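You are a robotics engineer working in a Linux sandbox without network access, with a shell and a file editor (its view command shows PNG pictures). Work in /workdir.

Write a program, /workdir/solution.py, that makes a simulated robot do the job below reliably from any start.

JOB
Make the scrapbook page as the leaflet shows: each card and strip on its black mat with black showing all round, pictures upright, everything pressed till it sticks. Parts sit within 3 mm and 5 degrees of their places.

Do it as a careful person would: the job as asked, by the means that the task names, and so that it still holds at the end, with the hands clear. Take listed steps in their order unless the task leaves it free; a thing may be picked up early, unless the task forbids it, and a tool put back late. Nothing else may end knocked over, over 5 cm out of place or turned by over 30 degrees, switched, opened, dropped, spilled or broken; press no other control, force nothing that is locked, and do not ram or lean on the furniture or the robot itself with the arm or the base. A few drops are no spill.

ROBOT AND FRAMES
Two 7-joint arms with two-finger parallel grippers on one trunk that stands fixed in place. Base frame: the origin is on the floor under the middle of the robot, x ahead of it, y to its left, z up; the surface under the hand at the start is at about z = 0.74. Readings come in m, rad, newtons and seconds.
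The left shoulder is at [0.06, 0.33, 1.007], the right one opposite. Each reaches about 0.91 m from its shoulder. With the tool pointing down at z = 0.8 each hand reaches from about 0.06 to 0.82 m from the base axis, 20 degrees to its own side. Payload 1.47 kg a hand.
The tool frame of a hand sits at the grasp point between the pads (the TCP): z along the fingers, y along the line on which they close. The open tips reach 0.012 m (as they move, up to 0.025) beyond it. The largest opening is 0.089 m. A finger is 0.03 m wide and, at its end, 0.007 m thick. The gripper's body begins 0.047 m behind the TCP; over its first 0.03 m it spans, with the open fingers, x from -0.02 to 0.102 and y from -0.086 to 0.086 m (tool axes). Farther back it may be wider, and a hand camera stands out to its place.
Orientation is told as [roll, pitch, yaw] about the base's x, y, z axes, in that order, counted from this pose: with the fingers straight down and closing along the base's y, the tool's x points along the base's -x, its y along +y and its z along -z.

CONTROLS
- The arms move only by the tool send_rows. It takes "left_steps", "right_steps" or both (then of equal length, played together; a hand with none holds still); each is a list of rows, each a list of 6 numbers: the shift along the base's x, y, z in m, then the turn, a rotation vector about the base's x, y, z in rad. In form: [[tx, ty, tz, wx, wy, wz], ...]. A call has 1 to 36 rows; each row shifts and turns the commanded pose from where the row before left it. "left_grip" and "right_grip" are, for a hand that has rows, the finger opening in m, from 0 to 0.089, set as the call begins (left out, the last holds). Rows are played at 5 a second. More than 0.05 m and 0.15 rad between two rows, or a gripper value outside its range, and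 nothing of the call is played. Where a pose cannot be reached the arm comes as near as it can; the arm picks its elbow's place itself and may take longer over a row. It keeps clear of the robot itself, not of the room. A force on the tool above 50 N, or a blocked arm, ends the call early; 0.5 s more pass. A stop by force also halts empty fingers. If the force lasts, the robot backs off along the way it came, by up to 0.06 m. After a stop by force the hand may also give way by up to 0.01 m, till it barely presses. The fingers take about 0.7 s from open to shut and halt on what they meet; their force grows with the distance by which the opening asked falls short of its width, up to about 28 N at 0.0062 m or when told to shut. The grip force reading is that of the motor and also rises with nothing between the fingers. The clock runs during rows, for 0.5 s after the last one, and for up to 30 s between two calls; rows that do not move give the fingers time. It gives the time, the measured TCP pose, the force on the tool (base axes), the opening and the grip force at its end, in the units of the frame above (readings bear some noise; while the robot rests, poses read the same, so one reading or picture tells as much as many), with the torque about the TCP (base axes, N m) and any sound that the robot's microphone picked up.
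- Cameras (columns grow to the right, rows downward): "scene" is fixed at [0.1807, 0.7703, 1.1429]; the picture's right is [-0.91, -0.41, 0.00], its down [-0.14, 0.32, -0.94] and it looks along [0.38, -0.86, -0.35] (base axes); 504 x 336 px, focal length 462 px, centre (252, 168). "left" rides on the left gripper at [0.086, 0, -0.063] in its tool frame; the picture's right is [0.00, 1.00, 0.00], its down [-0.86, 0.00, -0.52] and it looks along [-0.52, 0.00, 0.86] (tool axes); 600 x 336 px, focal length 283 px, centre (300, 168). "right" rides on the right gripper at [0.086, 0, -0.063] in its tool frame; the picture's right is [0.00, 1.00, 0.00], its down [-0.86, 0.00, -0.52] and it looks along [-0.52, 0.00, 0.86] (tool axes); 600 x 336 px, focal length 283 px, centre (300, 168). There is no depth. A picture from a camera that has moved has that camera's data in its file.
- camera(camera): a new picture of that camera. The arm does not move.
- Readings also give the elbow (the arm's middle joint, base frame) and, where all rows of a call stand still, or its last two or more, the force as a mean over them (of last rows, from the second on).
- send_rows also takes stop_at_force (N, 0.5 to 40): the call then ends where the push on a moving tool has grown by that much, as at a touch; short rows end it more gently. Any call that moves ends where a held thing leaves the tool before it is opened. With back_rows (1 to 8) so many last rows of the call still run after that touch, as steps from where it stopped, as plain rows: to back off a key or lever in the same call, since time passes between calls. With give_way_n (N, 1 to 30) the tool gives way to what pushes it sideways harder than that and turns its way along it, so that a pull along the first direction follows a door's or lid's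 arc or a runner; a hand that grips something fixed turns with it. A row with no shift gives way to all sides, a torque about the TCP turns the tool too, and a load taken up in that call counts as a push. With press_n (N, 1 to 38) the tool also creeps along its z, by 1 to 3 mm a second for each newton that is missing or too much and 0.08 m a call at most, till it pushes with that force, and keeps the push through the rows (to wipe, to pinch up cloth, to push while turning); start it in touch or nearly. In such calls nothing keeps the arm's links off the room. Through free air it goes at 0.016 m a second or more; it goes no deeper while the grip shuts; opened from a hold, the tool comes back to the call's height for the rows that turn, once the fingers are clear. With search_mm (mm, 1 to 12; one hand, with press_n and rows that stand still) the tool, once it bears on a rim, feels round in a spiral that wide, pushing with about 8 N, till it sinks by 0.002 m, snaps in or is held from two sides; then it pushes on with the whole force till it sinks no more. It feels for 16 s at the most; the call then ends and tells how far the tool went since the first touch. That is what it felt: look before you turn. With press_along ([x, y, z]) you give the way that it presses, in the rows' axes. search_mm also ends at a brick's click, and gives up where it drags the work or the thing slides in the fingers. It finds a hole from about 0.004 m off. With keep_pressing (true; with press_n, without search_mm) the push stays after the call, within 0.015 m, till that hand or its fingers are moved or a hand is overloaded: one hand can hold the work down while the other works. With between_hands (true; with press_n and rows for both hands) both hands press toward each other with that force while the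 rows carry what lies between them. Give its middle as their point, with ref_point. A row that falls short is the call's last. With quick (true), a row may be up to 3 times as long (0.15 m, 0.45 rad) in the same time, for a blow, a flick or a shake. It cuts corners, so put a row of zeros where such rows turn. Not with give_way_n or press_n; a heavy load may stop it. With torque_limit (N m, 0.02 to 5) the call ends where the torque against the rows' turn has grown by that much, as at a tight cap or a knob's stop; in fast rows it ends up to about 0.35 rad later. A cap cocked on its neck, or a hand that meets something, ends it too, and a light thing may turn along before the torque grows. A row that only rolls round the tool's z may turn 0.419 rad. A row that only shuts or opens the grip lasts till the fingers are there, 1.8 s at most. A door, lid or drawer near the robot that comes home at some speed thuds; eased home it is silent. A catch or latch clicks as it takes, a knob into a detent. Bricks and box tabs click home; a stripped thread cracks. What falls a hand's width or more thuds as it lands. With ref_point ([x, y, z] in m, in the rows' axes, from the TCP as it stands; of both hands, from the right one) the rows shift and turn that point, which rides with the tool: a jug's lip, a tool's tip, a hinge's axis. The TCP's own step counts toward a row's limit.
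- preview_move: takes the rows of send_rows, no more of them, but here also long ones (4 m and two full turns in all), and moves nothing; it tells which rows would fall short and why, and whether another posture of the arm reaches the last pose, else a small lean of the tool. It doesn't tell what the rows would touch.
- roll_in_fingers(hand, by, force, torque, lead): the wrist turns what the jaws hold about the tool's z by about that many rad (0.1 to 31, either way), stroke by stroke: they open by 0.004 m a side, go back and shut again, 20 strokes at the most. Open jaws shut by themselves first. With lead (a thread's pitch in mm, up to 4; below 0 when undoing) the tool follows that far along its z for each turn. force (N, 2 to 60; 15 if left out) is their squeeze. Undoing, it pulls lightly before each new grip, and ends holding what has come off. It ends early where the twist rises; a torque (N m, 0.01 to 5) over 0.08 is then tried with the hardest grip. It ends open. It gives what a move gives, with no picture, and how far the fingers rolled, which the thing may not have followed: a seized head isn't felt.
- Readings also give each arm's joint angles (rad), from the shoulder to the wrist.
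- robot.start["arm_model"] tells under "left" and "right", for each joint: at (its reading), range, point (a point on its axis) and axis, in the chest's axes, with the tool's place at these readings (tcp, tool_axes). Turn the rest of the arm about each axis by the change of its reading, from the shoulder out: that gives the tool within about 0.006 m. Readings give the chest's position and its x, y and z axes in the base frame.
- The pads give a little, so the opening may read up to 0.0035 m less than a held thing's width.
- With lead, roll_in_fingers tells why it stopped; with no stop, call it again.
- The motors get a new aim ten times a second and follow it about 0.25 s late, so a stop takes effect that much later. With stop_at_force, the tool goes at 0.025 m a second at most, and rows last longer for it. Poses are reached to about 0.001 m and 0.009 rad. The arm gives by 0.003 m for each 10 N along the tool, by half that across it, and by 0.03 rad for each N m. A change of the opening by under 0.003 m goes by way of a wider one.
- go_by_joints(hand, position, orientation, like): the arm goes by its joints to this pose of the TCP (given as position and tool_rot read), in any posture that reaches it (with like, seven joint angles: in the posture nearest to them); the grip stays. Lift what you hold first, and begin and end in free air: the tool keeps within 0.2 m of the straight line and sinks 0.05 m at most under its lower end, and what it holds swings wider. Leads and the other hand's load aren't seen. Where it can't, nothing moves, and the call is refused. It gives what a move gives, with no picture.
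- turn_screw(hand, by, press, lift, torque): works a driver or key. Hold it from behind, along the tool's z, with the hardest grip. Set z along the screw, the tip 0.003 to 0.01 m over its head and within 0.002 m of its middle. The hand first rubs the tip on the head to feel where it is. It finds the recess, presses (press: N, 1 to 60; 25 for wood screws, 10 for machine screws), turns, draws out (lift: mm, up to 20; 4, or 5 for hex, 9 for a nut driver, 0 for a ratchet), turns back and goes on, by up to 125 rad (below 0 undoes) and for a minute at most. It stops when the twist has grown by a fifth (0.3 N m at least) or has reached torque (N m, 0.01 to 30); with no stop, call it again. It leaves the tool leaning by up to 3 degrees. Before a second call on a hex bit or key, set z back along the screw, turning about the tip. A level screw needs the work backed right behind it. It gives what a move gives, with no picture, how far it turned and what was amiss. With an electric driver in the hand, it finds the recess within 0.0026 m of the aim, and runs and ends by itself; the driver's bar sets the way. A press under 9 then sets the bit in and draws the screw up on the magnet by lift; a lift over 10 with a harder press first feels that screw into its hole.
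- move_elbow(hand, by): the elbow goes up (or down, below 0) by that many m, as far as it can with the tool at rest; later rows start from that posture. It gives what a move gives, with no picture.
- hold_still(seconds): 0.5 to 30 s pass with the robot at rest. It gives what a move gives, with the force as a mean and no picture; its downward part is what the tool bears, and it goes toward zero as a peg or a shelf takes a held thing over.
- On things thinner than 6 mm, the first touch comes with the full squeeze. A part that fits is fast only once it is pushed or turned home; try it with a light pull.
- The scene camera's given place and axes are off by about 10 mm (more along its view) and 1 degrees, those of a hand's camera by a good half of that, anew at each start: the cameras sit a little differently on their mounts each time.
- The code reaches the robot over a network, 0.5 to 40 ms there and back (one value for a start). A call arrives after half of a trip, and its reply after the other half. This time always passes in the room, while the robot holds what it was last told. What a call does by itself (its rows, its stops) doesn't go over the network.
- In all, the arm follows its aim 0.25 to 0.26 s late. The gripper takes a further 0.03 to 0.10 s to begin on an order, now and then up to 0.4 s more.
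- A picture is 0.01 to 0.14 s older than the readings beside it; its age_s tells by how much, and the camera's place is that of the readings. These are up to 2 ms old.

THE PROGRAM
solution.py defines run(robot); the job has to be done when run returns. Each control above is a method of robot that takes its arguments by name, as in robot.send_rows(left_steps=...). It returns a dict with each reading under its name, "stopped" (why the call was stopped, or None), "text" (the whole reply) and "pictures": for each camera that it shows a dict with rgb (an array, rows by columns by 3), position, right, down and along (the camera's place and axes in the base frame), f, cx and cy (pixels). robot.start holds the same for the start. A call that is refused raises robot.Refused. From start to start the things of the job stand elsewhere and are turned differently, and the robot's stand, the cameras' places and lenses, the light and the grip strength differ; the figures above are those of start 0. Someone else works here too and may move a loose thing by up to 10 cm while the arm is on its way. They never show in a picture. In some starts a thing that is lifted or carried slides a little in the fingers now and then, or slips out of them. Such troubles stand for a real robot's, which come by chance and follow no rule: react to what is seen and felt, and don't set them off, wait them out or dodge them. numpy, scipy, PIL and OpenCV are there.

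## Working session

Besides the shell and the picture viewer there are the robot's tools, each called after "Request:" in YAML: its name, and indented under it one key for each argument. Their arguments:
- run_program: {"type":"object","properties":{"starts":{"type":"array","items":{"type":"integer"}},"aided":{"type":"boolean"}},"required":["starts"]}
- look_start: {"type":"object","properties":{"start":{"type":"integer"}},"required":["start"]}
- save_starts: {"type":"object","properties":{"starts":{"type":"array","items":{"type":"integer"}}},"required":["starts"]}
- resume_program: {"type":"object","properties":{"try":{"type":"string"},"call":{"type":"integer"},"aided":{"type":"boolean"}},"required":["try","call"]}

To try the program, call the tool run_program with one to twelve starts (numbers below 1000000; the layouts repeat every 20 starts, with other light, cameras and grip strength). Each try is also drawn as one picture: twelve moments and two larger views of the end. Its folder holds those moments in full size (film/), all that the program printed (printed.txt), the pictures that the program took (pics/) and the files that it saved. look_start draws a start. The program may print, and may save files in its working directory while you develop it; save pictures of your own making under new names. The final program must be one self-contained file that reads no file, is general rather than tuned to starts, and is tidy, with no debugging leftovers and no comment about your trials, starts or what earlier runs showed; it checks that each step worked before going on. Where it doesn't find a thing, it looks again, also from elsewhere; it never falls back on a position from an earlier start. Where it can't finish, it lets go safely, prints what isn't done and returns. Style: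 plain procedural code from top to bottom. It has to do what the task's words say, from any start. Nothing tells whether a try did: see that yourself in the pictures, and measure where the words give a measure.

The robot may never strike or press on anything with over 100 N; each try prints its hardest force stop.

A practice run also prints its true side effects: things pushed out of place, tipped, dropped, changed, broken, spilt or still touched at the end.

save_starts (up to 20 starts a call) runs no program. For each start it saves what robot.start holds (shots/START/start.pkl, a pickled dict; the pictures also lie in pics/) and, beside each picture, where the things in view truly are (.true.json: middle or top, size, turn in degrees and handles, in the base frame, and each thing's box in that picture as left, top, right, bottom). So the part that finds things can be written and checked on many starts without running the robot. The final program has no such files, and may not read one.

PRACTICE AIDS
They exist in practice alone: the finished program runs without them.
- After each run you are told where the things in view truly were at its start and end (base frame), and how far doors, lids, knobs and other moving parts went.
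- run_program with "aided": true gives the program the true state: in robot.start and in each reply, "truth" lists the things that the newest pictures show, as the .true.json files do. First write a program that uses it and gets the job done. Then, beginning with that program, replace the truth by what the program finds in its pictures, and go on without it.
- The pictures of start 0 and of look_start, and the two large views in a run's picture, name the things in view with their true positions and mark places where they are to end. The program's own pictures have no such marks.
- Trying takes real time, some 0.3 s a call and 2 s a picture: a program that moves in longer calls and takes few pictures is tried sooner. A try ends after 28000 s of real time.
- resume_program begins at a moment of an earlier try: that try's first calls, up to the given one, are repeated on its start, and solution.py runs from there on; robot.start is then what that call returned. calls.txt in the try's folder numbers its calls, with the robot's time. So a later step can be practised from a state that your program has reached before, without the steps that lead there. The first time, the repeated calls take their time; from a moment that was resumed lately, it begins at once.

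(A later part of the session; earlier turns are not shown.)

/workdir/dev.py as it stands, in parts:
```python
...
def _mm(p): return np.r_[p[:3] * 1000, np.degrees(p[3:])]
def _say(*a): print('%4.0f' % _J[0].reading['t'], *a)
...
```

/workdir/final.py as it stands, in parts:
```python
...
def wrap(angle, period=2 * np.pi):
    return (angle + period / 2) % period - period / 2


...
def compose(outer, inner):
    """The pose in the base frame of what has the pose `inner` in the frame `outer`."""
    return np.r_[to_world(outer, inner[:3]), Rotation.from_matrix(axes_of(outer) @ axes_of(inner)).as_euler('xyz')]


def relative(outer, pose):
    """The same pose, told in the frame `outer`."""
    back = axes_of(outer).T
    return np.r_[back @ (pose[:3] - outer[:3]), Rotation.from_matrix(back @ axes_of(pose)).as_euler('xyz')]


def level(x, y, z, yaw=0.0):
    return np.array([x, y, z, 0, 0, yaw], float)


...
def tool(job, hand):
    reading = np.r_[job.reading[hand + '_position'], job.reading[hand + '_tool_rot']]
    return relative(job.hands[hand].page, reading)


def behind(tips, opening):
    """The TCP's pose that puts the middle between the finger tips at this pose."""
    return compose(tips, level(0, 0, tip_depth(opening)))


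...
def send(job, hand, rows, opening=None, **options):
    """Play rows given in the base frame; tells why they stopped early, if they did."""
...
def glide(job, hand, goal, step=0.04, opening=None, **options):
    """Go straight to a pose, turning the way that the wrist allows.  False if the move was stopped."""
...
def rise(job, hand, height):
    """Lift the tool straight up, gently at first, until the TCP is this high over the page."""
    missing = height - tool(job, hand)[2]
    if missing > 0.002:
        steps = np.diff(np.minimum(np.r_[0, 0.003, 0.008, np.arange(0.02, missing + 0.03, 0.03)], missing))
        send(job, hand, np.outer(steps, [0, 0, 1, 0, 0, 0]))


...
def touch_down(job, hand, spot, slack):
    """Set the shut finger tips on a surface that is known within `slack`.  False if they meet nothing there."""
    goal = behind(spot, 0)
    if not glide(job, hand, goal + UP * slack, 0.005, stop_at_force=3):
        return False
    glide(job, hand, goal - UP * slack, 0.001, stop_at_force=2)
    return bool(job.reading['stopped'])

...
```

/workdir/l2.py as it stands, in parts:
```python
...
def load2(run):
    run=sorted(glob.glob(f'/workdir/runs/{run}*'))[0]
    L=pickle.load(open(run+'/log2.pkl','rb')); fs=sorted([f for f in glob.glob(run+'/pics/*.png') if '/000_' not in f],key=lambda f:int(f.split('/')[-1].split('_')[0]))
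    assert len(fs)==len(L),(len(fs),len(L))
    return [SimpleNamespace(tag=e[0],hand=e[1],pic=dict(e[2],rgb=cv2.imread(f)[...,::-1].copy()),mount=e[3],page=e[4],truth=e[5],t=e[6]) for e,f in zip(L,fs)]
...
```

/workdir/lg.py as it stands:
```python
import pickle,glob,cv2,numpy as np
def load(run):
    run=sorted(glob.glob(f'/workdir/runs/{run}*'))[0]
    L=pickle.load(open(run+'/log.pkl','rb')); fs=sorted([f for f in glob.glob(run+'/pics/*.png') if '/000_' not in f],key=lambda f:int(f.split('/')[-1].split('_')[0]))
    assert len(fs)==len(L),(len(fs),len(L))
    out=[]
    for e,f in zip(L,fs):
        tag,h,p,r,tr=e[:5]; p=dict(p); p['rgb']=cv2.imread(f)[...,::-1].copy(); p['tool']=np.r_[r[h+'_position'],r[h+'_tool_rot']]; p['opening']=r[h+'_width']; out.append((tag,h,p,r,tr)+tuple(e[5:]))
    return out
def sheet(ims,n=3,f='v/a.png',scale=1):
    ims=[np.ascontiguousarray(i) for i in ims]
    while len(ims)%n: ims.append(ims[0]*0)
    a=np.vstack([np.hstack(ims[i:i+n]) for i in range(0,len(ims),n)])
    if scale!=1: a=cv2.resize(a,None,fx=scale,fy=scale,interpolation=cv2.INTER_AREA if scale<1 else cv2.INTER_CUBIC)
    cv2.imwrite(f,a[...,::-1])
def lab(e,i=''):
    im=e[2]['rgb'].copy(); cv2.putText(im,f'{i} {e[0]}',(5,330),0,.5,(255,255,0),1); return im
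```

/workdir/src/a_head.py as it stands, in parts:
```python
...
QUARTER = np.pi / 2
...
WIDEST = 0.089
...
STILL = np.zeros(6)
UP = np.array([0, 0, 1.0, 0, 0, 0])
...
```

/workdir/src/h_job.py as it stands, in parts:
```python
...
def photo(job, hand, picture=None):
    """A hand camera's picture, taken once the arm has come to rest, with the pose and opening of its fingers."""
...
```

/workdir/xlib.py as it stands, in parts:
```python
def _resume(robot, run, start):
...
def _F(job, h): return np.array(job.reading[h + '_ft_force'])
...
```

```bash
cd /workdir; ls runs | tail -8; cat l2.py; cat sm.py; grep -n "" runs/032_start0/out.txt | sed -n 55,130p
```

```text
028_start7
029_start7
030_start7
031_start7
032_start0
032_start12
032_start3
032_start8
import pickle,glob,cv2,numpy as np,sys
from lg import sheet
from final import *
np.set_printoptions(precision=1,suppress=True,linewidth=170)
def mm(p): return None if p is None else np.r_[p[:3]*1000,np.degrees(p[3:])]
def load2(run):
    run=sorted(glob.glob(f'/workdir/runs/{run}*'))[0]
    L=pickle.load(open(run+'/log2.pkl','rb')); fs=sorted([f for f in glob.glob(run+'/pics/*.png') if '/000_' not in f],key=lambda f:int(f.split('/')[-1].split('_')[0]))
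    assert len(fs)==len(L),(len(fs),len(L))
    return [SimpleNamespace(tag=e[0],hand=e[1],pic=dict(e[2],rgb=cv2.imread(f)[...,::-1].copy()),mount=e[3],page=e[4],truth=e[5],t=e[6]) for e,f in zip(L,fs)]
def pview(e,page=None):
    v=make_view(e.pic,e.mount); pg=e.page if page is None else page
    v.origin,v.axes=(v.origin-pg[:3])@axes_of(pg),axes_of(pg).T@v.axes; return v
def draw(v,part,p,im=None,col=(255,255,0)):
    im=v.rgb.copy() if im is None else im
    cv2.polylines(im,[np.int32(project(v,to_world(p,flat(part.outline,part.thickness)))*16)],True,col,1,cv2.LINE_AA,4); return im
K={p.name.split()[0]:p for p in kit()}
if __name__=='__main__':
    L=load2(sys.argv[1]); ims=[]
    for i in map(int,sys.argv[2:]):
        im=np.clip(L[i].pic['rgb']*1.25,0,255).astype('u1'); cv2.putText(im,f'{i} {L[i].tag} {L[i].hand} {L[i].t:.0f}',(5,330),0,.6,(255,255,0),1); ims.append(im)
    sheet(ims,3,scale=.8 if len(ims)>3 else 1)
def tpose(e,part,near):
    pg=[t for t in e.truth if 'album' in t['name']]; key='small black mat' if part.name.endswith(' mat') else part.name.split()[0]
    ps=[level(*t['centre'][:2],t['centre'][2]-part.thickness/2,np.radians(t['yaw'])+QUARTER) for t in e.truth if key in t['name']]
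    ps=[relative(e.page,p) for p in ps]
    return min(ps,key=lambda p:np.linalg.norm(p[:2]-np.array(near[:2])))
def crop(v,part,p,others=(),gain=2.5,size=500):
    px=project(v,to_world(p,flat(part.outline,part.thickness))); px=np.clip(px,0,[599,335]); c=(px.min(0)+px.max(0))/2; h=np.ptp(px,axis=0).max()/2+18; s=size/(2*h)
    M=np.array([[s,0,size/2-s*c[0]],[0,s,size/2-s*c[1]]]); im=cv2.warpAffine(np.clip(v.rgb*float(gain),0,255).astype('u1'),M,(size,size),flags=cv2.INTER_CUBIC)
    for q,col in zip((p,)+tuple(others),((255,255,0),(0,255,255),(255,0,255))):
        if q is None: continue
        pts=project(v,to_world(q,flat(part.outline,part.thickness)))@M[:,:2].T+M[:,2]
        for a in pts: cv2.circle(im,tuple(map(int,a)),3,col,1)
    return im,M
"""short summary of runs"""
import sys,glob,re
for r in sys.argv[1:]:
  for d in sorted(glob.glob(f'/workdir/runs/{r}*')):
    L=open(d+'/out.txt').read().split('\n'); print('=====',d.split('/')[-1])
    print('  offs:',*[l.split('off ')[1] for l,n in zip(L,L[1:]) if ' check ' in l and 'off ' in l and '== done' in n],'| final:',*[l.split('off ')[1] for l in L[max([i for i,l in enumerate(L) if '== done star' in l][:1] or [len(L)]):] if ' check ' in l and 'off ' in l])
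    for i,l in enumerate(L):
        bad=re.search(r'None|FAILED|LOST|STOP|SOUND|SHORT|TRACKED|False|Stopped|Not done|Error|finished|refind|DRAG|learn',l) or (' check ' in l and 'off ' in l and float(l.split('off ')[1])>1.8 and float(l.split('off ')[1])<100) or (' plan ' in l and 'True)' in l)
        if ' plan ' in l and not 'True)' in l: bad='None' in l
        if bad: print(l[:170].replace('np.float64',''))
55: 264  laid [ 10.1 -94.3  -0.2] tip z 1.6 [0.1, 0.3, -0.3]
56: 269   #24 check right mat [ 10.1 -94.3  -0.3   0.    0.   -0.6] | [ 10. -94.   0.  -1.]
57: 269  check right mat True off 0.8
58: 276    touch True -0.2
59: 278    pressing [-0.3, 0.7, 14.9]
60: 284   #25 check right mat [ 10.1 -94.4  -0.5   0.1   0.   -0.7] | [ 10. -94.   0.  -1.]
61: 284  check right mat True off 0.9
62: 284 == done right mat [ 0.1 -0.4  0.   0.   0.  -0.7]
63: 284  plan broad black strip ('left', (0, False), np.float64(11.9), 'tips', array([  75.8,  374.2,    2.6,    0. ,    0. , -180. ]), '')
64: 295   #27 pick broad black strip [ 40.6 373.8   6.2  -0.2  -0.   90. ] | [ 40. 374.   6.  90.]
65: 302    settle True  [ 0.7  0.6  0.1 -0.2]
66: 307  picked 0.0423 27.1 [ 35.6   0.  -21.7  -0.2  -0.  -89.9]
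67: 313   #28 lay broad black strip [-70.2  -0.2   7.1   0.4  -0.5  -0.3] | [-70.   2.   7.   0.]
68: 317    settle True  [-0.3 -0.4 -0.   0. ]
69: 323    settle True  [-0.   0.9 -0.1  0.1]
70: 323  laid [-71.   -0.1   0.1] tip z 1.1 [0.3, 0.4, -0.7]
71: 328   #29 check broad black strip [-70.6   1.4  -0.2   0.    0.    0.1] | [-70.   1.   0.   0.]
72: 328  check broad black strip True off 1.6
73: 334    touch True -0.2
74: 337    pressing [0.0, -0.4, 13.8]
75: 345    touch True -0.2
76: 348    pressing [0.0, -1.0, 13.7]
77: 357    touch True -0.5
78: 360    pressing [-0.6, -0.7, 13.6]
79: 368    touch True -0.1
80: 371    pressing [-0.5, 0.8, 15.5]
81: 376   #30 check broad black strip None | [-24. -34.  69.   0.] tilt 10
82: 379   #31 check broad black strip None | [-22. -33. 103.   0.] tilt 10
83: 379  check broad black strip False off 1.6
84:Stopped: the broad black strip is nowhere to be seen
85:Not done: broad black strip, thin black strip, beach print, motto card, hills print, grey band, orange strip, aeroplane, compass, star
```

```bash
cd /workdir; python3 l2.py 032_start0 27 28 29 30 31 32; tail -30 runs/032_start0/calls.txt | head -5; grep -n "" runs/032_start0/calls.txt | awk -F'[ :]' '1' | sed -n 225,300p | cut -c1-220
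```

```text
292 460.9 s go_by_joints
293 463.5 s go_by_joints
294 465.4 s send_rows
295 466.5 s hold_still
296 466.5 s camera
225:225 330.8 s send_rows
226:226 332.1 s send_rows
227:227 333.6 s send_rows
228:228 336.6 s send_rows
229:229 338.5 s send_rows
230:230 339.8 s send_rows
231:231 340.7 s send_rows
232:232 341.8 s send_rows
233:233 343.1 s send_rows
234:234 345.2 s send_rows
235:235 348.1 s send_rows
236:236 349.8 s send_rows
237:237 351.1 s send_rows
238:238 352.4 s send_rows
239:239 353.5 s send_rows
240:240 354.9 s send_rows
241:241 356.6 s send_rows
242:242 359.6 s send_rows
243:243 361.3 s send_rows
244:244 362.6 s send_rows
245:245 363.6 s send_rows
246:246 364.8 s send_rows
247:247 366.1 s send_rows
248:248 368.1 s send_rows
249:249 371.0 s send_rows
250:250 372.7 s send_rows
251:251 374.0 s send_rows
252:252 374.9 s send_rows
253:253 376.0 s hold_still
254:254 376.1 s camera
255:255 378.1 s send_rows
256:256 379.3 s hold_still
257:257 379.3 s camera
258:258 383.1 s go_by_joints
259:259 388.6 s go_by_joints
260:260 389.8 s send_rows
261:261 390.9 s hold_still
262:262 390.9 s camera
263:263 397.3 s go_by_joints
264:264 398.5 s send_rows
265:265 399.6 s hold_still
266:266 399.6 s camera
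267:267 404.5 s go_by_joints
268:268 406.4 s go_by_joints
269:269 407.6 s send_rows
270:270 408.7 s hold_still
271:271 408.7 s camera
272:272 412.9 s go_by_joints
273:273 415.4 s go_by_joints
274:274 417.3 s send_rows
275:275 418.4 s hold_still
276:276 418.4 s camera
277:277 422.7 s go_by_joints
278:278 427.3 s go_by_joints
279:279 428.4 s send_rows
280:280 429.5 s hold_still
281:281 429.5 s camera
282:282 436.3 s go_by_joints
283:283 441.2 s go_by_joints
284:284 442.3 s send_rows
285:285 443.4 s hold_still
286:286 443.4 s camera
287:287 450.5 s go_by_joints
288:288 453.4 s go_by_joints
289:289 455.3 s send_rows
290:290 456.4 s hold_still
291:291 456.4 s camera
292:292 460.9 s go_by_joints
293:293 463.5 s go_by_joints
294:294 465.4 s send_rows
295:295 466.5 s hold_still
296:296 466.5 s camera
297:297 470.9 s go_by_joints
298:298 473.0 s go_by_joints
299:299 474.1 s send_rows
300:300 475.2 s hold_still
```

View /workdir/v/a.png

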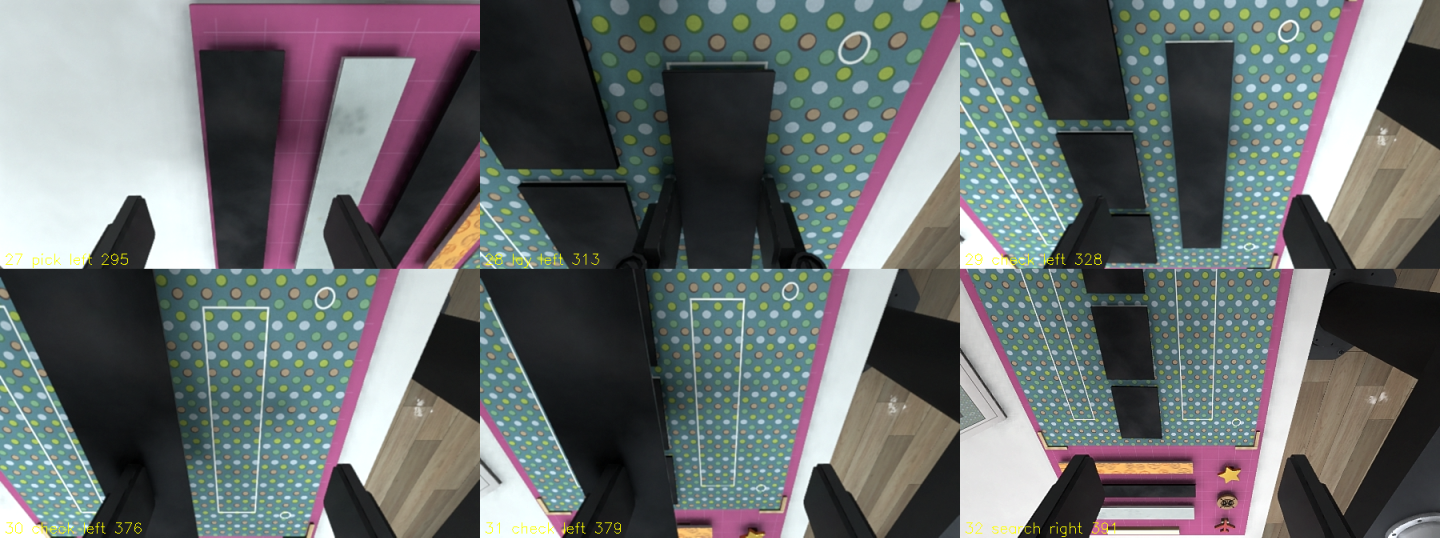

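```bash
cd /workdir; ls -d runs/018*; for d in runs/018*; do echo $d; grep -n "None\|tilt\|Stopped" $d/out.txt | head -8; done; cat xlib.py; cat xpush3.py; sed -n 205,226p runs/032_start0/calls.txt; ls runs/032_start0 runs/032_start0/film
```

```text
runs/018_start7
runs/018_start7
85: 379   #36 pick thin black strip None | [ 40. 245.   6.  90.]
86: 379  PICK FAILED 0.089 0.1 None
93: 411   #41 lay thin black strip [83.7 -1.8  4.7  0.1 -0.3 -0.1] | [84. -1.  5.  0.] tilt 1
106: 473   #45 pick beach print None | [ 115. -218.    6.    0.]
107: 473  PICK FAILED 0.0887 0.0 None
114: 505   #50 lay beach print [-71.6  59.7   7.1  -0.6  -0.3   0.1] | [-70.  58.   6.   0.] tilt 1
135: 571   #58 pick motto card None | [   6. -217.    6.    0.]
136: 571  PICK FAILED 0.0887 0.1 None

def _resume(robot, run, start):
    import glob
    L = _pickle.load(open(glob.glob('/workdir/runs/%s*' % run)[0] + '/log2.pkl', 'rb'))
    hands = {h: SimpleNamespace(page=[e[4] for e in L if e[1] == h][-1], mount=[e[3] for e in L if e[1] == h][-1], mosaic=None, parked=False) for h in SIDE}
    model = _pickle.load(open('/workdir/shots/%d/start.pkl' % start, 'rb'))['arm_model']
    class R:
        Refused = robot.Refused; start = {'arm_model': model}
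        def __getattr__(s, n): return getattr(robot, n)
    job = SimpleNamespace(robot=R(), reading=robot.hold_still(seconds=.5), hands=hands, parts=kit(), risers=[]); _J[0] = job
    for h in SIDE: hands[h].parked = job.reading[h + '_position'][2] > 1.0
    return job
def _tr(job, h, *keys):
    photo(job, h)
    _say('   truth', [(t['name'][:9], t['centre'], t['yaw'], t['tilt']) for t in _TR[0] if any(k in t['name'] for k in keys)])
def _F(job, h): return np.array(job.reading[h + '_ft_force'])
def _pull(job, h, n=14, d=.0005):
    out = []
    for k in range(n):
        send(job, h, [UP * d, STILL, STILL]); out.append('%.1f:%.1f' % (tool(job, h)[2] * 1e3, _F(job, h)[2]))
    _say('   pull', *out)

def _drag(job, part, dz=0.0017):
    axis = np.array({'aeroplane': (0, 1), 'compass': (0, 1), 'star': (0, 1)}.get(part.name, (1, 0)), float)
    ext = part.outline @ axis; w = np.ptp(ext) + 0.006
    spot = level(*(part.place + axis * (ext.max() + ext.min()) / 2), part.base + dz, QUARTER if axis[0] else 0)
    for h, t in [(h, t) for h in sorted(SIDE, key=lambda h: job.hands[h].parked) for t in (0, np.pi)]:
        s = behind(spot + [0, 0, 0, 0, 0, t], w)
        if reachable(job, h, s): break
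    arm = job.hands[h]
    def measure():
        glide(job, h, over(s, .07), opening=WIDEST); v = look(job, h, track=True)
        p = v and locate(part, [v], level(*part.place, part.base), .01, .1, (PLACED,), .5)
        return to_world(arm.page, flat(part.place))[:2], (p if p is not None else np.full(6, np.nan))
    come_over(job, h, over(s, .11), WIDEST); a, pa = measure()
    home = to_world(_HOME[h], flat(part.place))[:2]
    way = -axis * np.sign((a - home) @ axis)
    if pa[0] == pa[0]: s[:2] += pa[:2] - part.place
    glide(job, h, s + UP * .012, opening=w); settle(job, h, s + UP * .006, .01)
    glide(job, h, s, .001, stop_at_force=2); settle(job, h, s, .01); z0 = (tool(job, h)[2] - tip_depth(w) - part.base) * 1e3
    send(job, h, [np.r_[way * .0005, 0, 0, 0, 0]] * 13 + [STILL] * 3); z1 = (tool(job, h)[2] - tip_depth(w) - part.base) * 1e3
    went = (tool(job, h) - s)[:2] @ way * 1e3; f = _F(job, h)
    send(job, h, [np.r_[-way * .002, 0, 0, 0, .0]]); rise(job, h, .07); b, pb = measure()
    print('DRAG %-18s %s room %.1f  PAGE %.1f  part on page %.1f  (finger %.1f, z %.1f %.1f, F %s)' % (part.name, h, 1 - (a - home) @ way * 1e3, (b - a) @ way * 1e3, (pb - pa)[:2] @ way * 1e3, went - 3, z0, z1, f))
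def _F(job, h): return np.array(job.reading[h + '_ft_force'])
205 311.9 s send_rows
206 313.0 s hold_still
207 313.0 s camera
208 314.7 s send_rows
209 315.4 s send_rows
210 316.1 s send_rows
211 316.9 s send_rows
212 318.2 s send_rows
213 318.9 s send_rows
214 319.6 s send_rows
215 320.3 s send_rows
216 321.1 s send_rows
217 321.8 s send_rows
218 322.6 s send_rows
219 323.9 s send_rows
220 325.2 s send_rows
221 326.4 s send_rows
222 327.6 s hold_still
223 327.6 s camera
224 329.6 s send_rows
225 330.8 s send_rows
226 332.1 s send_rows
runs/032_start0:
calls.txt
film
film.png
log2.pkl
out.txt
pics
printed.txt
solution.py

runs/032_start0/film:
00_0s.png
01_23s.png
02_47s.png
03_74s.png
04_116s.png
05_147s.png
06_174s.png
07_217s.png
08_271s.png
09_337s.png
10_418s.png
11_510s.png
```

```bash
cd /workdir; sed -n 62,92p runs/018_start7/out.txt | cut -c1-170; cat runs/032_start0/printed.txt | head -40
```

```text
 274   #28 check right mat [ 10.6 -93.5  -0.5   0.1   0.    0.2] | [ 10. -93.   0.   0.]
 274  check right mat True off 1.1
 284    pressing [-0.6, 0.4, 14.7]
 288   #29 check right mat [ 10.7 -93.6  -0.8   0.1   0.    0.2] | [ 11. -93.   0.   0.]
 288  check right mat True off 1.1
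 288 == done right mat [ 0.7  0.4 -0.8  0.1  0.   0.2]
 288  plan broad black strip ('left', (4, False), np.float64(11.7), 'tips', array([  4. , 374. ,   2.4,   0. ,   0. ,  -0.2]), '')
 300   #31 pick broad black strip [ 39.4 374.    6.4   0.2   0.   90.1] | [ 40. 374.   6.  90.]
 307    settle True  [-0.4  0.4  0.4  0.4]
 312  picked 0.042 27.1 [ 35.7  -0.  -22.9   0.2   0.   90.1]
 318   #32 lay broad black strip [-69.8  -0.    6.2   0.    0.6  -0.4] | [-71.   1.   7.   0.]
 323    settle True  [ 0.6  1.1 -0.1  0. ]
 329    settle True  [ 0.2 -0.4  0.7  0. ]
 329  laid [-70.4  -0.2   0. ] tip z 1.8 [-0.2, 0.2, 0.0]
 332   #33 check broad black strip [-71.1   0.6  -0.6   0.    0.    0.2] | [-71.   1.   0.   0.]
 332  check broad black strip True off 1.6
 343    pressing [-0.4, 0.5, 15.4]
 356    pressing [-1.5, 0.7, 14.8]
 367    pressing [-0.1, 0.7, 14.8]
 371   #34 check broad black strip [-71.1   0.5  -0.8   0.    0.    0.2] | [-71.   1.   0.   0.]
 371  check broad black strip True off 1.6
 371 == done broad black strip [-1.1  0.5 -0.8  0.   0.   0.2]
 371  plan thin black strip ('left', (0, False), np.float64(12.6), 'tips', array([  73.8,  244.8,    3.4,    0. ,    0. , -180. ]), '')
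 379   #36 pick thin black strip None | [ 40. 245.   6.  90.]
 379  PICK FAILED 0.089 0.1 None
 386  refind True [580.1  90.1 747.4   0.   -0.   -0.6]
 390   #38 search thin black strip [ 36.7 245.2   6.   -0.    0.   90.3] | [ 40. 245.   6.  90.]
 390  plan thin black strip ('left', (0, False), np.float64(12.6), 'tips', array([  71.7,  245.4,    3.5,    0. ,    0. , -179.7]), '')
 397   #40 pick thin black strip [ 36.6 245.    7.5  -0.5   0.   90.4] | [ 40. 245.   6.  90.]
 401    settle True  [-0.4  0.3 -0.6 -0. ]
 406  picked 0.03 27.3 [ 34.9   0.  -23.2  -0.3  -0.2 -90. ]
Not done: broad black strip, thin black strip, beach print, motto card, hills print, grey band, orange strip, aeroplane, compass, star
```

```bash
cd /workdir; sed -n 92,140p runs/018_start7/out.txt | cut -c1-170; grep -l "tilt [1-9][0-9]" runs/*/out.txt; grep -c pressing runs/*/out.txt | grep -v ":0"
```

```text
 406  picked 0.03 27.3 [ 34.9   0.  -23.2  -0.3  -0.2 -90. ]
 411   #41 lay thin black strip [83.7 -1.8  4.7  0.1 -0.3 -0.1] | [84. -1.  5.  0.] tilt 1
 416    settle True  [ 0.7 -0.6 -0.2 -0. ]
 419    settle True  [ 0.3  0.2 -0.2 -0. ]
 419  laid [85.7  0.2 -0. ] tip z 0.8 [-0.5, 0.6, -0.3]
 423   #42 check thin black strip [86.1  1.6 -0.3 -0.  -0.  -0.4] | [86.  1.  0.  0.]
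 423  check thin black strip True off 1.9
 433    pressing [-1.0, 0.6, 16.0]
 444    pressing [-1.7, 0.5, 16.2]
 458    pressing [0.3, 0.1, 14.5]
 462   #43 check thin black strip [86.   1.7 -0.3 -0.  -0.  -0.4] | [86.  1.  0.  0.]
 462  check thin black strip True off 2.0
 462 == done thin black strip [ 0.   1.7 -0.3 -0.  -0.  -0.4]
 462  plan beach print ('right', (6, False), np.float64(9.3), 'tips', array([ 113.9, -217.8,    4.8,    0. ,    0. ,  -89.8]), 'RELAY [-70.   60.    3.3   0.    0.    0. 
 473   #45 pick beach print None | [ 115. -218.    6.    0.]
 473  PICK FAILED 0.0887 0.0 None
 479  refind True [580.6  90.6 747.8  -0.    0.   -0.1]
 486   #47 search beach print [ 114.6 -216.7    8.5    0.     0.     0.1] | [ 115. -218.    6.    0.]
 486  plan beach print ('right', (6, False), np.float64(9.3), 'tips', array([ 114.6, -216.7,    6. ,    0. ,    0. ,  -89.9]), 'RELAY [-70.   60.    3.3   0.    0.    0. 
 492   #49 pick beach print [ 114.9 -216.1    9.7    0.2   -0.     0. ] | [ 115. -218.    6.    0.]
 495    settle True  [ 0.1  0.2 -0.1  0.1]
 500  picked 0.0511 27.4 [  0.1   0.  -18.7   0.1  -0.1  90.2]
 505   #50 lay beach print [-71.6  59.7   7.1  -0.6  -0.3   0.1] | [-70.  58.   6.   0.] tilt 1
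 508    settle True  [-0.1  0.3  0.   0.1]
 511    settle False  [ 1.8 -0.   0.9 -0.4]
 511  laid [-70.   58.2  -0.4] tip z 3.7 [-0.4, -0.3, 1.1]
 515   #51 check beach print [-69.2  57.3   4.   -0.1   0.   -0.5] | [-69.  58.   4.  -1.]
 515  check beach print True off 88.2
 515  plan beach print ('left', (0, False), np.float64(10.1), 'tips', array([-69.2,  57.3,   1.5,   0. ,   0. ,  89.5]), '')
 524   #53 pick beach print [-68.5  57.6   5.8   0.1  -0.1  -0.8] | [-69.  58.   4.  -1.]
 528    settle True  [ 0.2  0.3  0.4 -0.1]
 534  picked 0.0506 27.3 [  0.4   0.  -20.5   0.2  -0.2 -90.2]
 536   #54 lay beach print [ 9.  92.7  8.9  0.3 -0.   0.1] | [10. 92.  9.  0.]
 542    settle True  [ 0.4  1.  -0.7  0.1]
 544    settle False  [-0.9  0.   1.9  0.2]
 544  laid [10.3 93.3  0.1] tip z 6.4 [0.1, -0.4, 1.2]
 548   #55 check beach print [10.6 94.8  6.   0.1 -0.   0. ] | [11. 94.  8.  0.]
 548  check beach print True off 1.5
 557    pressing [-0.3, 1.7, 14.9]
 561   #56 check beach print [10.9 94.   7.2  0.1  0.   0. ] | [11. 94.  8.  0.]
 561  check beach print True off 1.8
 561 == done beach print [0.9 0.  3.2 0.1 0.  0. ]
 561  plan motto card ('right', (6, False), np.float64(10.9), 'tips', array([   4.4, -217.5,    5.4,    0. ,    0. ,  -90. ]), '')
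 571   #58 pick motto card None | [   6. -217.    6.    0.]
 571  PICK FAILED 0.0887 0.1 None
 576  refind True [578.   91.6 747.5  -0.    0.    0.2]
 583   #60 search motto card [   6.1 -218.4    7.8    0.    -0.    -0.2] | [   6. -217.    6.    0.]
 583  plan motto card ('right', (6, False), np.float64(10.9), 'tips', array([   6.1, -218.4,    5.3,    0. ,    0. ,  -90.2]), '')
 586   #62 pick motto card [   7.1 -218.2    6.8    0.    -0.    -0.1] | [   6. -217.    6.    0.]
runs/032_start0/out.txt
runs/032_start3/out.txt
runs/018_start7/out.txt:17
runs/019_start7/out.txt:4
runs/023_start7/out.txt:21
runs/031_start7/out.txt:4
runs/032_start0/out.txt:7
runs/032_start12/out.txt:25
runs/032_start3/out.txt:22
runs/032_start8/out.txt:25
```

```bash
cd /workdir; cat build.sh; cat > xs1.py <<'EOF'

def _run(robot):
    job = _resume(robot, '032_start0', 0); h = 'left'
    part = job.parts[3]; part.pose = level(-.0706, .0014, 0)
    turn = min([QUARTER, -QUARTER], key=lambda turn: abs(wrap(turn - tool(job, h)[5])))
    def strip():
        photo(job, h); t = [t for t in _TR[0] if 'band mat' in t['name'] or 'broad' in t['name']]
        return t and (t[0]['centre'], t[0]['tilt'])
    _say('strip', strip())
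    for n, F in enumerate([15] * 8 + [25] * 4 + [35] * 4 + [15] * 4):
        spot = compose(part.pose, level(0, [0, .07, -.07, 0][n % 4], .004, turn))
        glide(job, h, behind(spot, 0) + UP * 0.02, opening=0); send(job, h, [STILL] * 3)
        touch_down(job, h, spot, .004); z0 = tool(job, h)[2]
        send(job, h, [STILL] * 12, press_n=F, give_way_n=1); z1 = tool(job, h)[2]; w = job.reading[h + '_width']; rot = _mm(tool(job, h))[3:5]
        send(job, h, [STILL] * 6, press_n=3, give_way_n=1); z2 = tool(job, h)[2]
        fs = []
        for k in range(4):
            send(job, h, [UP * .001, STILL, STILL]); fs.append('%.1f:%.1f' % ((tool(job, h)[2] - z0) * 1e3, job.reading[h + '_mean force'][2] if h + '_mean force' in job.reading else 99))
        rise(job, h, .05); s = strip()
        _say('RES', F, 'sink %.2f %.2f' % ((z1 - z0) * 1e3, (z2 - z0) * 1e3), w, rot, *fs, s)
        if s and s[0][2] > .755: break
EOF
cat xlib.py xs1.py > x1.py; sh build.sh x1.py; python3 -c "
import pickle;L=pickle.load(open('runs/032_start0/log2.pkl','rb'));print([t['name'] for t in L[29][5]])"
```

```text
cd /workdir; cat src/[a-h]_*.py > final.py; if [ "$1" = final ]; then cp final.py solution.py; else cat final.py dev.py $1 > solution.py; fi; python3 -c "import solution"; wc -l final.py
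1050 final.py
['thin black strip', 'orange pattern strip', 'small black mat', 'small beach print', 'small black mat', 'motto card', 'small black mat', 'small hills print', 'broad black strip', 'grey marbled band', 'gold chipboard star', 'brown chipboard compass', 'red chipboard aeroplane', 'polka-dot album page', 'pink project board', 'scrapbook page leaflet']
```

Request:
resume_program:
  try: "032_start0"
  call: 223
  aided: true

```text
start 0: the program ran to its end; ended at 664 s after 263 calls; force stops 0; side effects: none; picture: runs/033_start0/film.png
truly, at the start (base frame, m): thin black strip middle [0.62, 0.185, 0.756], turned 0.0 degrees; orange pattern strip middle [0.62, 0.13, 0.756], turned 0.0 degrees; small black mat middle [0.695, -0.392, 0.756], turned -90.0 degrees; small beach print middle [0.695, -0.278, 0.756], turned -90.0 degrees; small black mat middle [0.585, -0.392, 0.756], turned -90.0 degrees; motto card middle [0.585, -0.278, 0.756], turned -90.0 degrees; small black mat middle [0.475, -0.392, 0.756], turned -90.0 degrees; small hills print middle [0.475, -0.278, 0.756], turned -90.0 degrees; broad black strip middle [0.62, 0.314, 0.756], turned 0.0 degrees; grey marbled band middle [0.62, 0.246, 0.756], turned 0.0 degrees; gold chipboard star middle [0.462, 0.145, 0.757], turned -90.0 degrees; brown chipboard compass middle [0.46, 0.215, 0.756], turned -90.0 degrees; red chipboard aeroplane middle [0.46, 0.285, 0.757], turned -90.0 degrees; polka-dot album page middle [0.58, -0.06, 0.747], turned -90.0 degrees; pink project board middle [0.58, -0.06, 0.747], turned -90.0 degrees; scrapbook page leaflet middle [0.896, -0.152, 0.873], turned -83.0 degrees
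truly, at the end (base frame, m): thin black strip middle [0.62, 0.185, 0.756], turned 0.0 degrees; orange pattern strip middle [0.62, 0.13, 0.756], turned 0.0 degrees; small black mat middle [0.591, -0.153, 0.75], turned -90.0 degrees; small beach print middle [0.695, -0.278, 0.756], turned -90.0 degrees; small black mat middle [0.589, 0.034, 0.75], turned -91.0 degrees; small black mat middle [0.591, -0.059, 0.75], turned -91.0 degrees; small hills print middle [0.475, -0.278, 0.756], turned -90.0 degrees; broad black strip middle [0.505, -0.054, 0.75], turned -90.0 degrees; grey marbled band middle [0.62, 0.246, 0.756], turned 0.0 degrees; gold chipboard star middle [0.462, 0.145, 0.757], turned -90.0 degrees; brown chipboard compass middle [0.46, 0.215, 0.756], turned -90.0 degrees; red chipboard aeroplane middle [0.46, 0.285, 0.757], turned -90.0 degrees; polka-dot album page middle [0.58, -0.059, 0.747], turned -90.0 degrees; pink project board middle [0.58, -0.06, 0.747], turned -90.0 degrees; scrapbook page leaflet middle [0.896, -0.152, 0.873], turned -83.0 degrees
 664 RES 15 sink -0.20 0.00 0.0 [-0.1  0. ] 0.1:2.9 0.2:2.0 0.2:1.3 1.1:-0.4 ([0.505, -0.054, 0.75], 0)
```

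```bash
cd /workdir; grep "RES\|strip\|STOP" runs/033_start0/out.txt; grep touch runs/033_start0/out.txt | awk '{printf "%s ",$4}'
```

```text
 326 strip ([0.51, -0.059, 0.75], 0)
 343 RES 15 sink -0.20 -0.30 0.0 [-0.4 -0.1] -0.1:3.0 -0.1:2.2 0.1:1.6 0.9:0.0 ([0.51, -0.059, 0.75], 0)
 360 RES 15 sink -0.30 -0.20 0.0 [-0.5  0.2] -0.3:3.2 -0.3:2.4 -0.1:1.1 1.1:-0.2 ([0.51, -0.059, 0.75], 0)
 377 RES 15 sink -0.30 -0.30 0.0 [-0.1 -0.1] -0.3:2.7 -0.2:2.2 -0.2:1.5 -0.1:0.7 ([0.51, -0.059, 0.75], 0)
 394 RES 15 sink -0.20 0.00 0.0 [-0.1  0. ] -0.3:2.7 -0.3:2.1 0.0:1.3 1.0:0.0 ([0.51, -0.059, 0.75], 0)
 411 RES 15 sink -0.20 -0.10 0.0 [-0.2  0. ] -0.2:3.0 0.4:2.1 0.1:1.4 1.2:0.1 ([0.51, -0.059, 0.75], 0)
 428 RES 15 sink -0.30 -0.10 0.0 [-0.2  0.1] 0.0:2.1 0.1:1.1 0.1:0.6 1.4:0.0 ([0.51, -0.059, 0.75], 0)
 445 RES 15 sink -0.30 -0.10 0.0 [-0.5 -0.1] -0.4:3.2 0.0:2.2 0.1:1.5 0.1:0.3 ([0.51, -0.059, 0.75], 0)
 462 RES 15 sink -0.20 0.20 0.0 [-0.5  0.1] 0.1:2.9 0.2:2.2 0.2:1.1 1.1:-0.1 ([0.51, -0.059, 0.75], 0)
 478 RES 25 sink -0.30 0.00 0.0 [-0.3  0. ] 0.0:3.3 0.2:2.0 0.1:0.7 1.1:-0.5 ([0.51, -0.059, 0.75], 0)
 495 RES 25 sink -0.40 -0.10 0.0 [-0.4  0.1] -0.1:4.5 -0.1:2.9 -0.1:2.3 -0.1:0.8 ([0.51, -0.059, 0.75], 0)
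 514 RES 25 sink -0.50 -0.20 0.0 [-0.2 -0.1] -0.1:2.9 -0.1:2.9 0.0:2.8 0.1:1.6 ([0.51, -0.059, 0.75], 0)
 530 RES 25 sink -0.20 0.00 0.0 [-0.6  0. ] -0.1:3.1 -0.1:2.4 0.0:2.4 1.0:0.3 ([0.51, -0.059, 0.75], 0)
 546 RES 35 sink -0.40 0.20 0.0 [-0.5  0. ] 0.1:3.6 0.1:3.0 0.1:2.4 0.1:1.0 ([0.507, -0.056, 0.75], 0)
 563 RES 35 sink -0.40 0.10 0.0 [-0.7  0.3] 0.1:3.0 0.1:3.0 0.1:3.0 0.2:1.3 ([0.507, -0.056, 0.75], 0)
 580 RES 35 sink -0.50 0.20 0.0 [-0.7 -0.1] 0.1:4.6 0.1:3.5 0.3:2.5 0.3:2.5 ([0.507, -0.056, 0.75], 0)
 597 RES 35 sink -0.40 -0.10 0.0 [-0.6  0. ] -0.1:2.8 -0.1:2.9 0.1:2.4 0.1:0.7 ([0.505, -0.054, 0.75], 0)
 613 RES 15 sink -0.20 -0.10 0.0 [-0.2  0. ] 0.0:3.1 -0.1:2.0 0.0:1.3 1.0:-0.0 ([0.505, -0.054, 0.75], 0)
 630 RES 15 sink -0.30 -0.20 0.0 [0. 0.] -0.2:2.5 0.0:0.7 0.6:-0.0 1.6:-0.2 ([0.505, -0.054, 0.75], 0)
 647 RES 15 sink -0.30 0.10 0.0 [-0.6 -0.1] 0.2:2.4 0.3:2.4 0.3:1.4 1.9:0.1 ([0.505, -0.054, 0.75], 0)
 664 RES 15 sink -0.20 0.00 0.0 [-0.1  0. ] 0.1:2.9 0.2:2.0 0.2:1.3 1.1:-0.4 ([0.505, -0.054, 0.75], 0)
-0.1 -0.2 0.0 -0.2 -0.4 -0.2 -0.1 -0.4 -0.2 -0.1 -0.1 -0.2 -0.2 -0.3 -0.2 -0.2 -0.3 -0.1 -0.4 -0.3 
```

```bash
cd /workdir; python3 -c "
from PIL import Image
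a=Image.open('runs/032_start0/film.png');print(a.size)
b=Image.open('runs/032_start0/film/10_418s.png');print(b.size)
from l2 import *
L=load2('032_start0')
for i in (29,30,31,32,33,34):
    print(i,L[i].hand,L[i].pic['tool'].round(4).tolist(),L[i].pic['opening'],[t for t in L[i].truth if 'broad' in t['name']])
ims=[cv2.resize(np.clip(L[i].pic['rgb'][150:336,60:300]*3.5,0,255).astype('u1'),None,fx=3,fy=3,interpolation=cv2.INTER_CUBIC) for i in (30,31)]
Image.fromarray(np.hstack(ims)).save('v/a.png')
"
```

```text
(1280, 1000)
(640, 400)
29 left [0.5104, -0.0948, 0.8326, -0.004, -0.008, 1.564] 0.0882 [{'name': 'broad black strip', 'centre': [0.51, -0.059, 0.75], 'size': [0.211, 0.042, 0.004], 'yaw': -90.0, 'tilt': 0, 'foot_top_z': [0.748, 0.752]}]
30 left [0.508, -0.0927, 0.8331, -0.002, -0.004, 1.576] 0.089 [{'name': 'broad black strip', 'centre': [0.556, -0.094, 0.819], 'size': [0.211, 0.042, 0.004], 'yaw': -90.0, 'tilt': 10, 'foot_top_z': [0.812, 0.825]}]
31 left [0.5097, -0.0917, 0.8684, 0.007, 0.0, 1.576] 0.089 [{'name': 'broad black strip', 'centre': [0.558, -0.093, 0.853], 'size': [0.211, 0.042, 0.004], 'yaw': -90.0, 'tilt': 10, 'foot_top_z': [0.848, 0.859]}]
32 right [0.5108, -0.0485, 0.9379, 0.002, 0.003, 1.571] 0.089 [{'name': 'broad black strip', 'centre': [0.328, 0.349, 1.045], 'size': [0.211, 0.042, 0.004], 'yaw': -90.0, 'tilt': 10, 'foot_top_z': [1.039, 1.051]}]
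33 right [0.5112, -0.0682, 0.9383, 0.002, 0.004, -1.574] 0.089 [{'name': 'broad black strip', 'centre': [0.328, 0.349, 1.045], 'size': [0.211, 0.042, 0.004], 'yaw': -90.0, 'tilt': 10, 'foot_top_z': [1.039, 1.051]}]
34 left [0.5796, 0.2312, 0.9382, -0.002, 0.0, 1.573] 0.089 [{'name': 'broad black strip', 'centre': [0.627, 0.23, 0.924], 'size': [0.211, 0.042, 0.004], 'yaw': -90.0, 'tilt': 10, 'foot_top_z': [0.918, 0.929]}]
```

View /workdir/v/a.png

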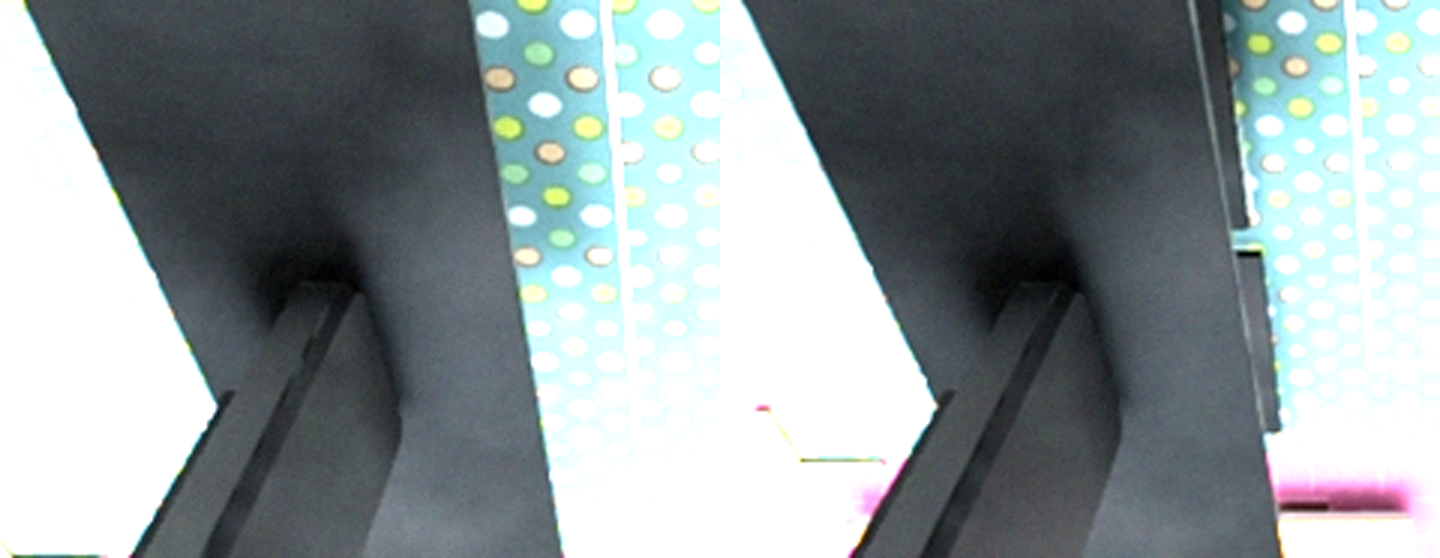

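View /workdir/runs/032_start0/film/10_418s.png

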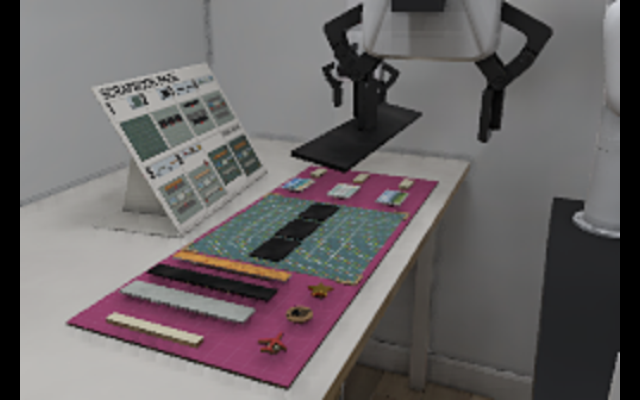

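```bash
cd /workdir; cat > xs1.py <<'EOF'

def _run(robot):
    job = _resume(robot, '032_start0', 0); h = 'left'
    photo(job, h); _say([(t['centre'], t['tilt']) for t in _TR[0] if 'broad' in t['name']], job.reading['text'][:600])
EOF
cat xlib.py xs1.py > x1.py; sh build.sh x1.py
```

```text
1050 final.py
```

Request:
resume_program:
  try: "032_start0"
  call: 251
  aided: true

```text
start 0: the program ran to its end; ended at 374 s after 3 calls; force stops 0; side effects: none; picture: runs/034_start0/film.png
truly, at the start (base frame, m): thin black strip middle [0.62, 0.185, 0.756], turned 0.0 degrees; orange pattern strip middle [0.62, 0.13, 0.756], turned 0.0 degrees; small black mat middle [0.695, -0.392, 0.756], turned -90.0 degrees; small beach print middle [0.695, -0.278, 0.756], turned -90.0 degrees; small black mat middle [0.585, -0.392, 0.756], turned -90.0 degrees; motto card middle [0.585, -0.278, 0.756], turned -90.0 degrees; small black mat middle [0.475, -0.392, 0.756], turned -90.0 degrees; small hills print middle [0.475, -0.278, 0.756], turned -90.0 degrees; broad black strip middle [0.62, 0.314, 0.756], turned 0.0 degrees; grey marbled band middle [0.62, 0.246, 0.756], turned 0.0 degrees; gold chipboard star middle [0.462, 0.145, 0.757], turned -90.0 degrees; brown chipboard compass middle [0.46, 0.215, 0.756], turned -90.0 degrees; red chipboard aeroplane middle [0.46, 0.285, 0.757], turned -90.0 degrees; polka-dot album page middle [0.58, -0.06, 0.747], turned -90.0 degrees; pink project board middle [0.58, -0.06, 0.747], turned -90.0 degrees; scrapbook page leaflet middle [0.896, -0.152, 0.873], turned -83.0 degrees
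truly, at the end (base frame, m): thin black strip middle [0.62, 0.185, 0.756], turned 0.0 degrees; orange pattern strip middle [0.62, 0.13, 0.756], turned 0.0 degrees; small black mat middle [0.591, -0.153, 0.75], turned -90.0 degrees; small beach print middle [0.695, -0.278, 0.756], turned -90.0 degrees; small black mat middle [0.589, 0.034, 0.75], turned -91.0 degrees; small black mat middle [0.591, -0.059, 0.75], turned -91.0 degrees; small hills print middle [0.475, -0.278, 0.756], turned -90.0 degrees; broad black strip middle [0.51, -0.059, 0.75], turned -90.0 degrees; grey marbled band middle [0.62, 0.246, 0.756], turned 0.0 degrees; gold chipboard star middle [0.462, 0.145, 0.757], turned -90.0 degrees; brown chipboard compass middle [0.46, 0.215, 0.756], turned -90.0 degrees; red chipboard aeroplane middle [0.46, 0.285, 0.757], turned -90.0 degrees; polka-dot album page middle [0.58, -0.06, 0.747], turned -90.0 degrees; pink project board middle [0.58, -0.06, 0.747], turned -90.0 degrees; scrapbook page leaflet middle [0.896, -0.152, 0.873], turned -83.0 degrees
right_joint angles: [-
```

```bash
cd /workdir; cat > xs1.py <<'EOF'

def _run(robot):
    job = _resume(robot, '032_start0', 0); h = 'left'
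    part = job.parts[3]; part.pose = level(-.0706, .0014, 0)
    turn = min([QUARTER, -QUARTER], key=lambda turn: abs(wrap(turn - tool(job, h)[5])))
    def strip():
        r = job.robot.camera(camera=h); t = [t for t in r['truth'] if 'broad' in t['name']]
        return t and (t[0]['centre'], t[0]['yaw'], t[0]['tilt'])
    rng = np.random.default_rng(1)
    for n in range(160):
        spot = compose(part.pose, level(rng.normal() * .001, [0, .07, -.07, 0][n % 4], .004, turn))
        glide(job, h, behind(spot, 0) + UP * 0.02, opening=0)
        touch_down(job, h, spot, .004); z0 = tool(job, h)
        send(job, h, [STILL] * 12, press_n=15, give_way_n=1); z1 = tool(job, h); w = job.reading[h + '_width']; tq = job.reading[h + '_wrist_torque']
        send(job, h, [STILL] * 6, press_n=3, give_way_n=1); z2 = tool(job, h)
        rise(job, h, .05); s = strip()
        _say('RES', n, _mm(z1 - z0), _mm(z2 - z0), w, tq, s)
        if s and s[0][2] > .755: break
        if s: part.pose[:2] = relative(job.hands[h].page, level(*s[0]))[:2]
    else: return
    _say('STUCK'); send(job, h, [STILL] * 5, WIDEST); photo(job, h); _say('RES open', strip())
    send(job, h, [STILL] * 5, 0); _say('RES shut', strip())
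    spot = compose(part.pose, level(0, [0, .07, -.07, 0][n % 4], .004, turn))
    def again(name, f):
        glide(job, h, behind(spot, 0) + UP * 0.02, opening=0); touch_down(job, h, spot, .006); _say('RES down', strip()); f(); _say('RES did', strip(), _F(job, h)); rise(job, h, .05); s = strip(); _say('RES', name, s)
        return s[0][2] < .755
    def plain():
        send(job, h, [STILL] * 12, press_n=15, give_way_n=1); send(job, h, [STILL] * 6, press_n=3, give_way_n=1)
    def twist():
        send(job, h, [STILL] * 8, press_n=8)
        for a in (.03, -.03): send(job, h, [[0, 0, 0, 0, 0, a]] * 10, press_n=8); _say('RES twist', job.reading[h + '_wrist_torque'], strip())
    def spread():
        send(job, h, [STILL] * 12, press_n=15); send(job, h, [STILL] * 6, .016)
    for name, f in (('plain', plain), ('twist', twist), ('spread', spread)):
        if again(name, f): break
EOF
cat xlib.py xs1.py > x1.py; sh build.sh x1.py
```

```text
1050 final.py
```

Request:
resume_program:
  try: "032_start0"
  call: 251
  aided: true

```text
start 0: the program ran to its end; ended at 2035 s after 1121 calls; force stops 0; side effects: none; picture: runs/035_start0/film.png
truly, at the start (base frame, m): thin black strip middle [0.62, 0.185, 0.756], turned 0.0 degrees; orange pattern strip middle [0.62, 0.13, 0.756], turned 0.0 degrees; small black mat middle [0.695, -0.392, 0.756], turned -90.0 degrees; small beach print middle [0.695, -0.278, 0.756], turned -90.0 degrees; small black mat middle [0.585, -0.392, 0.756], turned -90.0 degrees; motto card middle [0.585, -0.278, 0.756], turned -90.0 degrees; small black mat middle [0.475, -0.392, 0.756], turned -90.0 degrees; small hills print middle [0.475, -0.278, 0.756], turned -90.0 degrees; broad black strip middle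 [0.62, 0.314, 0.756], turned 0.0 degrees; grey marbled band middle [0.62, 0.246, 0.756], turned 0.0 degrees; gold chipboard star middle [0.462, 0.145, 0.757], turned -90.0 degrees; brown chipboard compass middle [0.46, 0.215, 0.756], turned -90.0 degrees; red chipboard aeroplane middle [0.46, 0.285, 0.757], turned -90.0 degrees; polka-dot album page middle [0.58, -0.06, 0.747], turned -90.0 degrees; pink project board middle [0.58, -0.06, 0.747], turned -90.0 degrees; scrapbook page leaflet middle [0.896, -0.152, 0.873], turned -83.0 degrees
truly, at the end (base frame, m): thin black strip middle [0.62, 0.185, 0.756], turned 0.0 degrees; orange pattern strip middle [0.62, 0.13, 0.756], turned 0.0 degrees; small black mat middle [0.592, -0.155, 0.75], turned -90.0 degrees; small beach print middle [0.696, -0.278, 0.756], turned -90.0 degrees; small black mat middle [0.59, 0.033, 0.75], turned -91.0 degrees; small black mat middle [0.592, -0.06, 0.75], turned -91.0 degrees; small hills print middle [0.476, -0.278, 0.756], turned -90.0 degrees; broad black strip middle [0.517, -0.068, 0.75], turned -90.0 degrees; grey marbled band middle [0.62, 0.246, 0.756], turned 0.0 degrees; gold chipboard star middle [0.462, 0.145, 0.757], turned -90.0 degrees; brown chipboard compass middle [0.46, 0.215, 0.756], turned -90.0 degrees; red chipboard aeroplane middle [0.46, 0.285, 0.757], turned -90.0 degrees; polka-dot album page middle [0.581, -0.061, 0.747], turned -90.0 degrees; pink project board middle [0.58, -0.06, 0.747], turned -90.0 degrees; scrapbook page leaflet middle [0.896, -0.152, 0.873], turned -83.0 degrees
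2035 RES 159 [ 0.1 -0.3 -0.2 -0.5 -0.2  0.1] [-1.2  1.  -0.2  0.  -0.2  0.2] 0.0 [-0.1, 0.02, -0.01] ([0.517, -0.068, 0.75], -90.0, 0)
```

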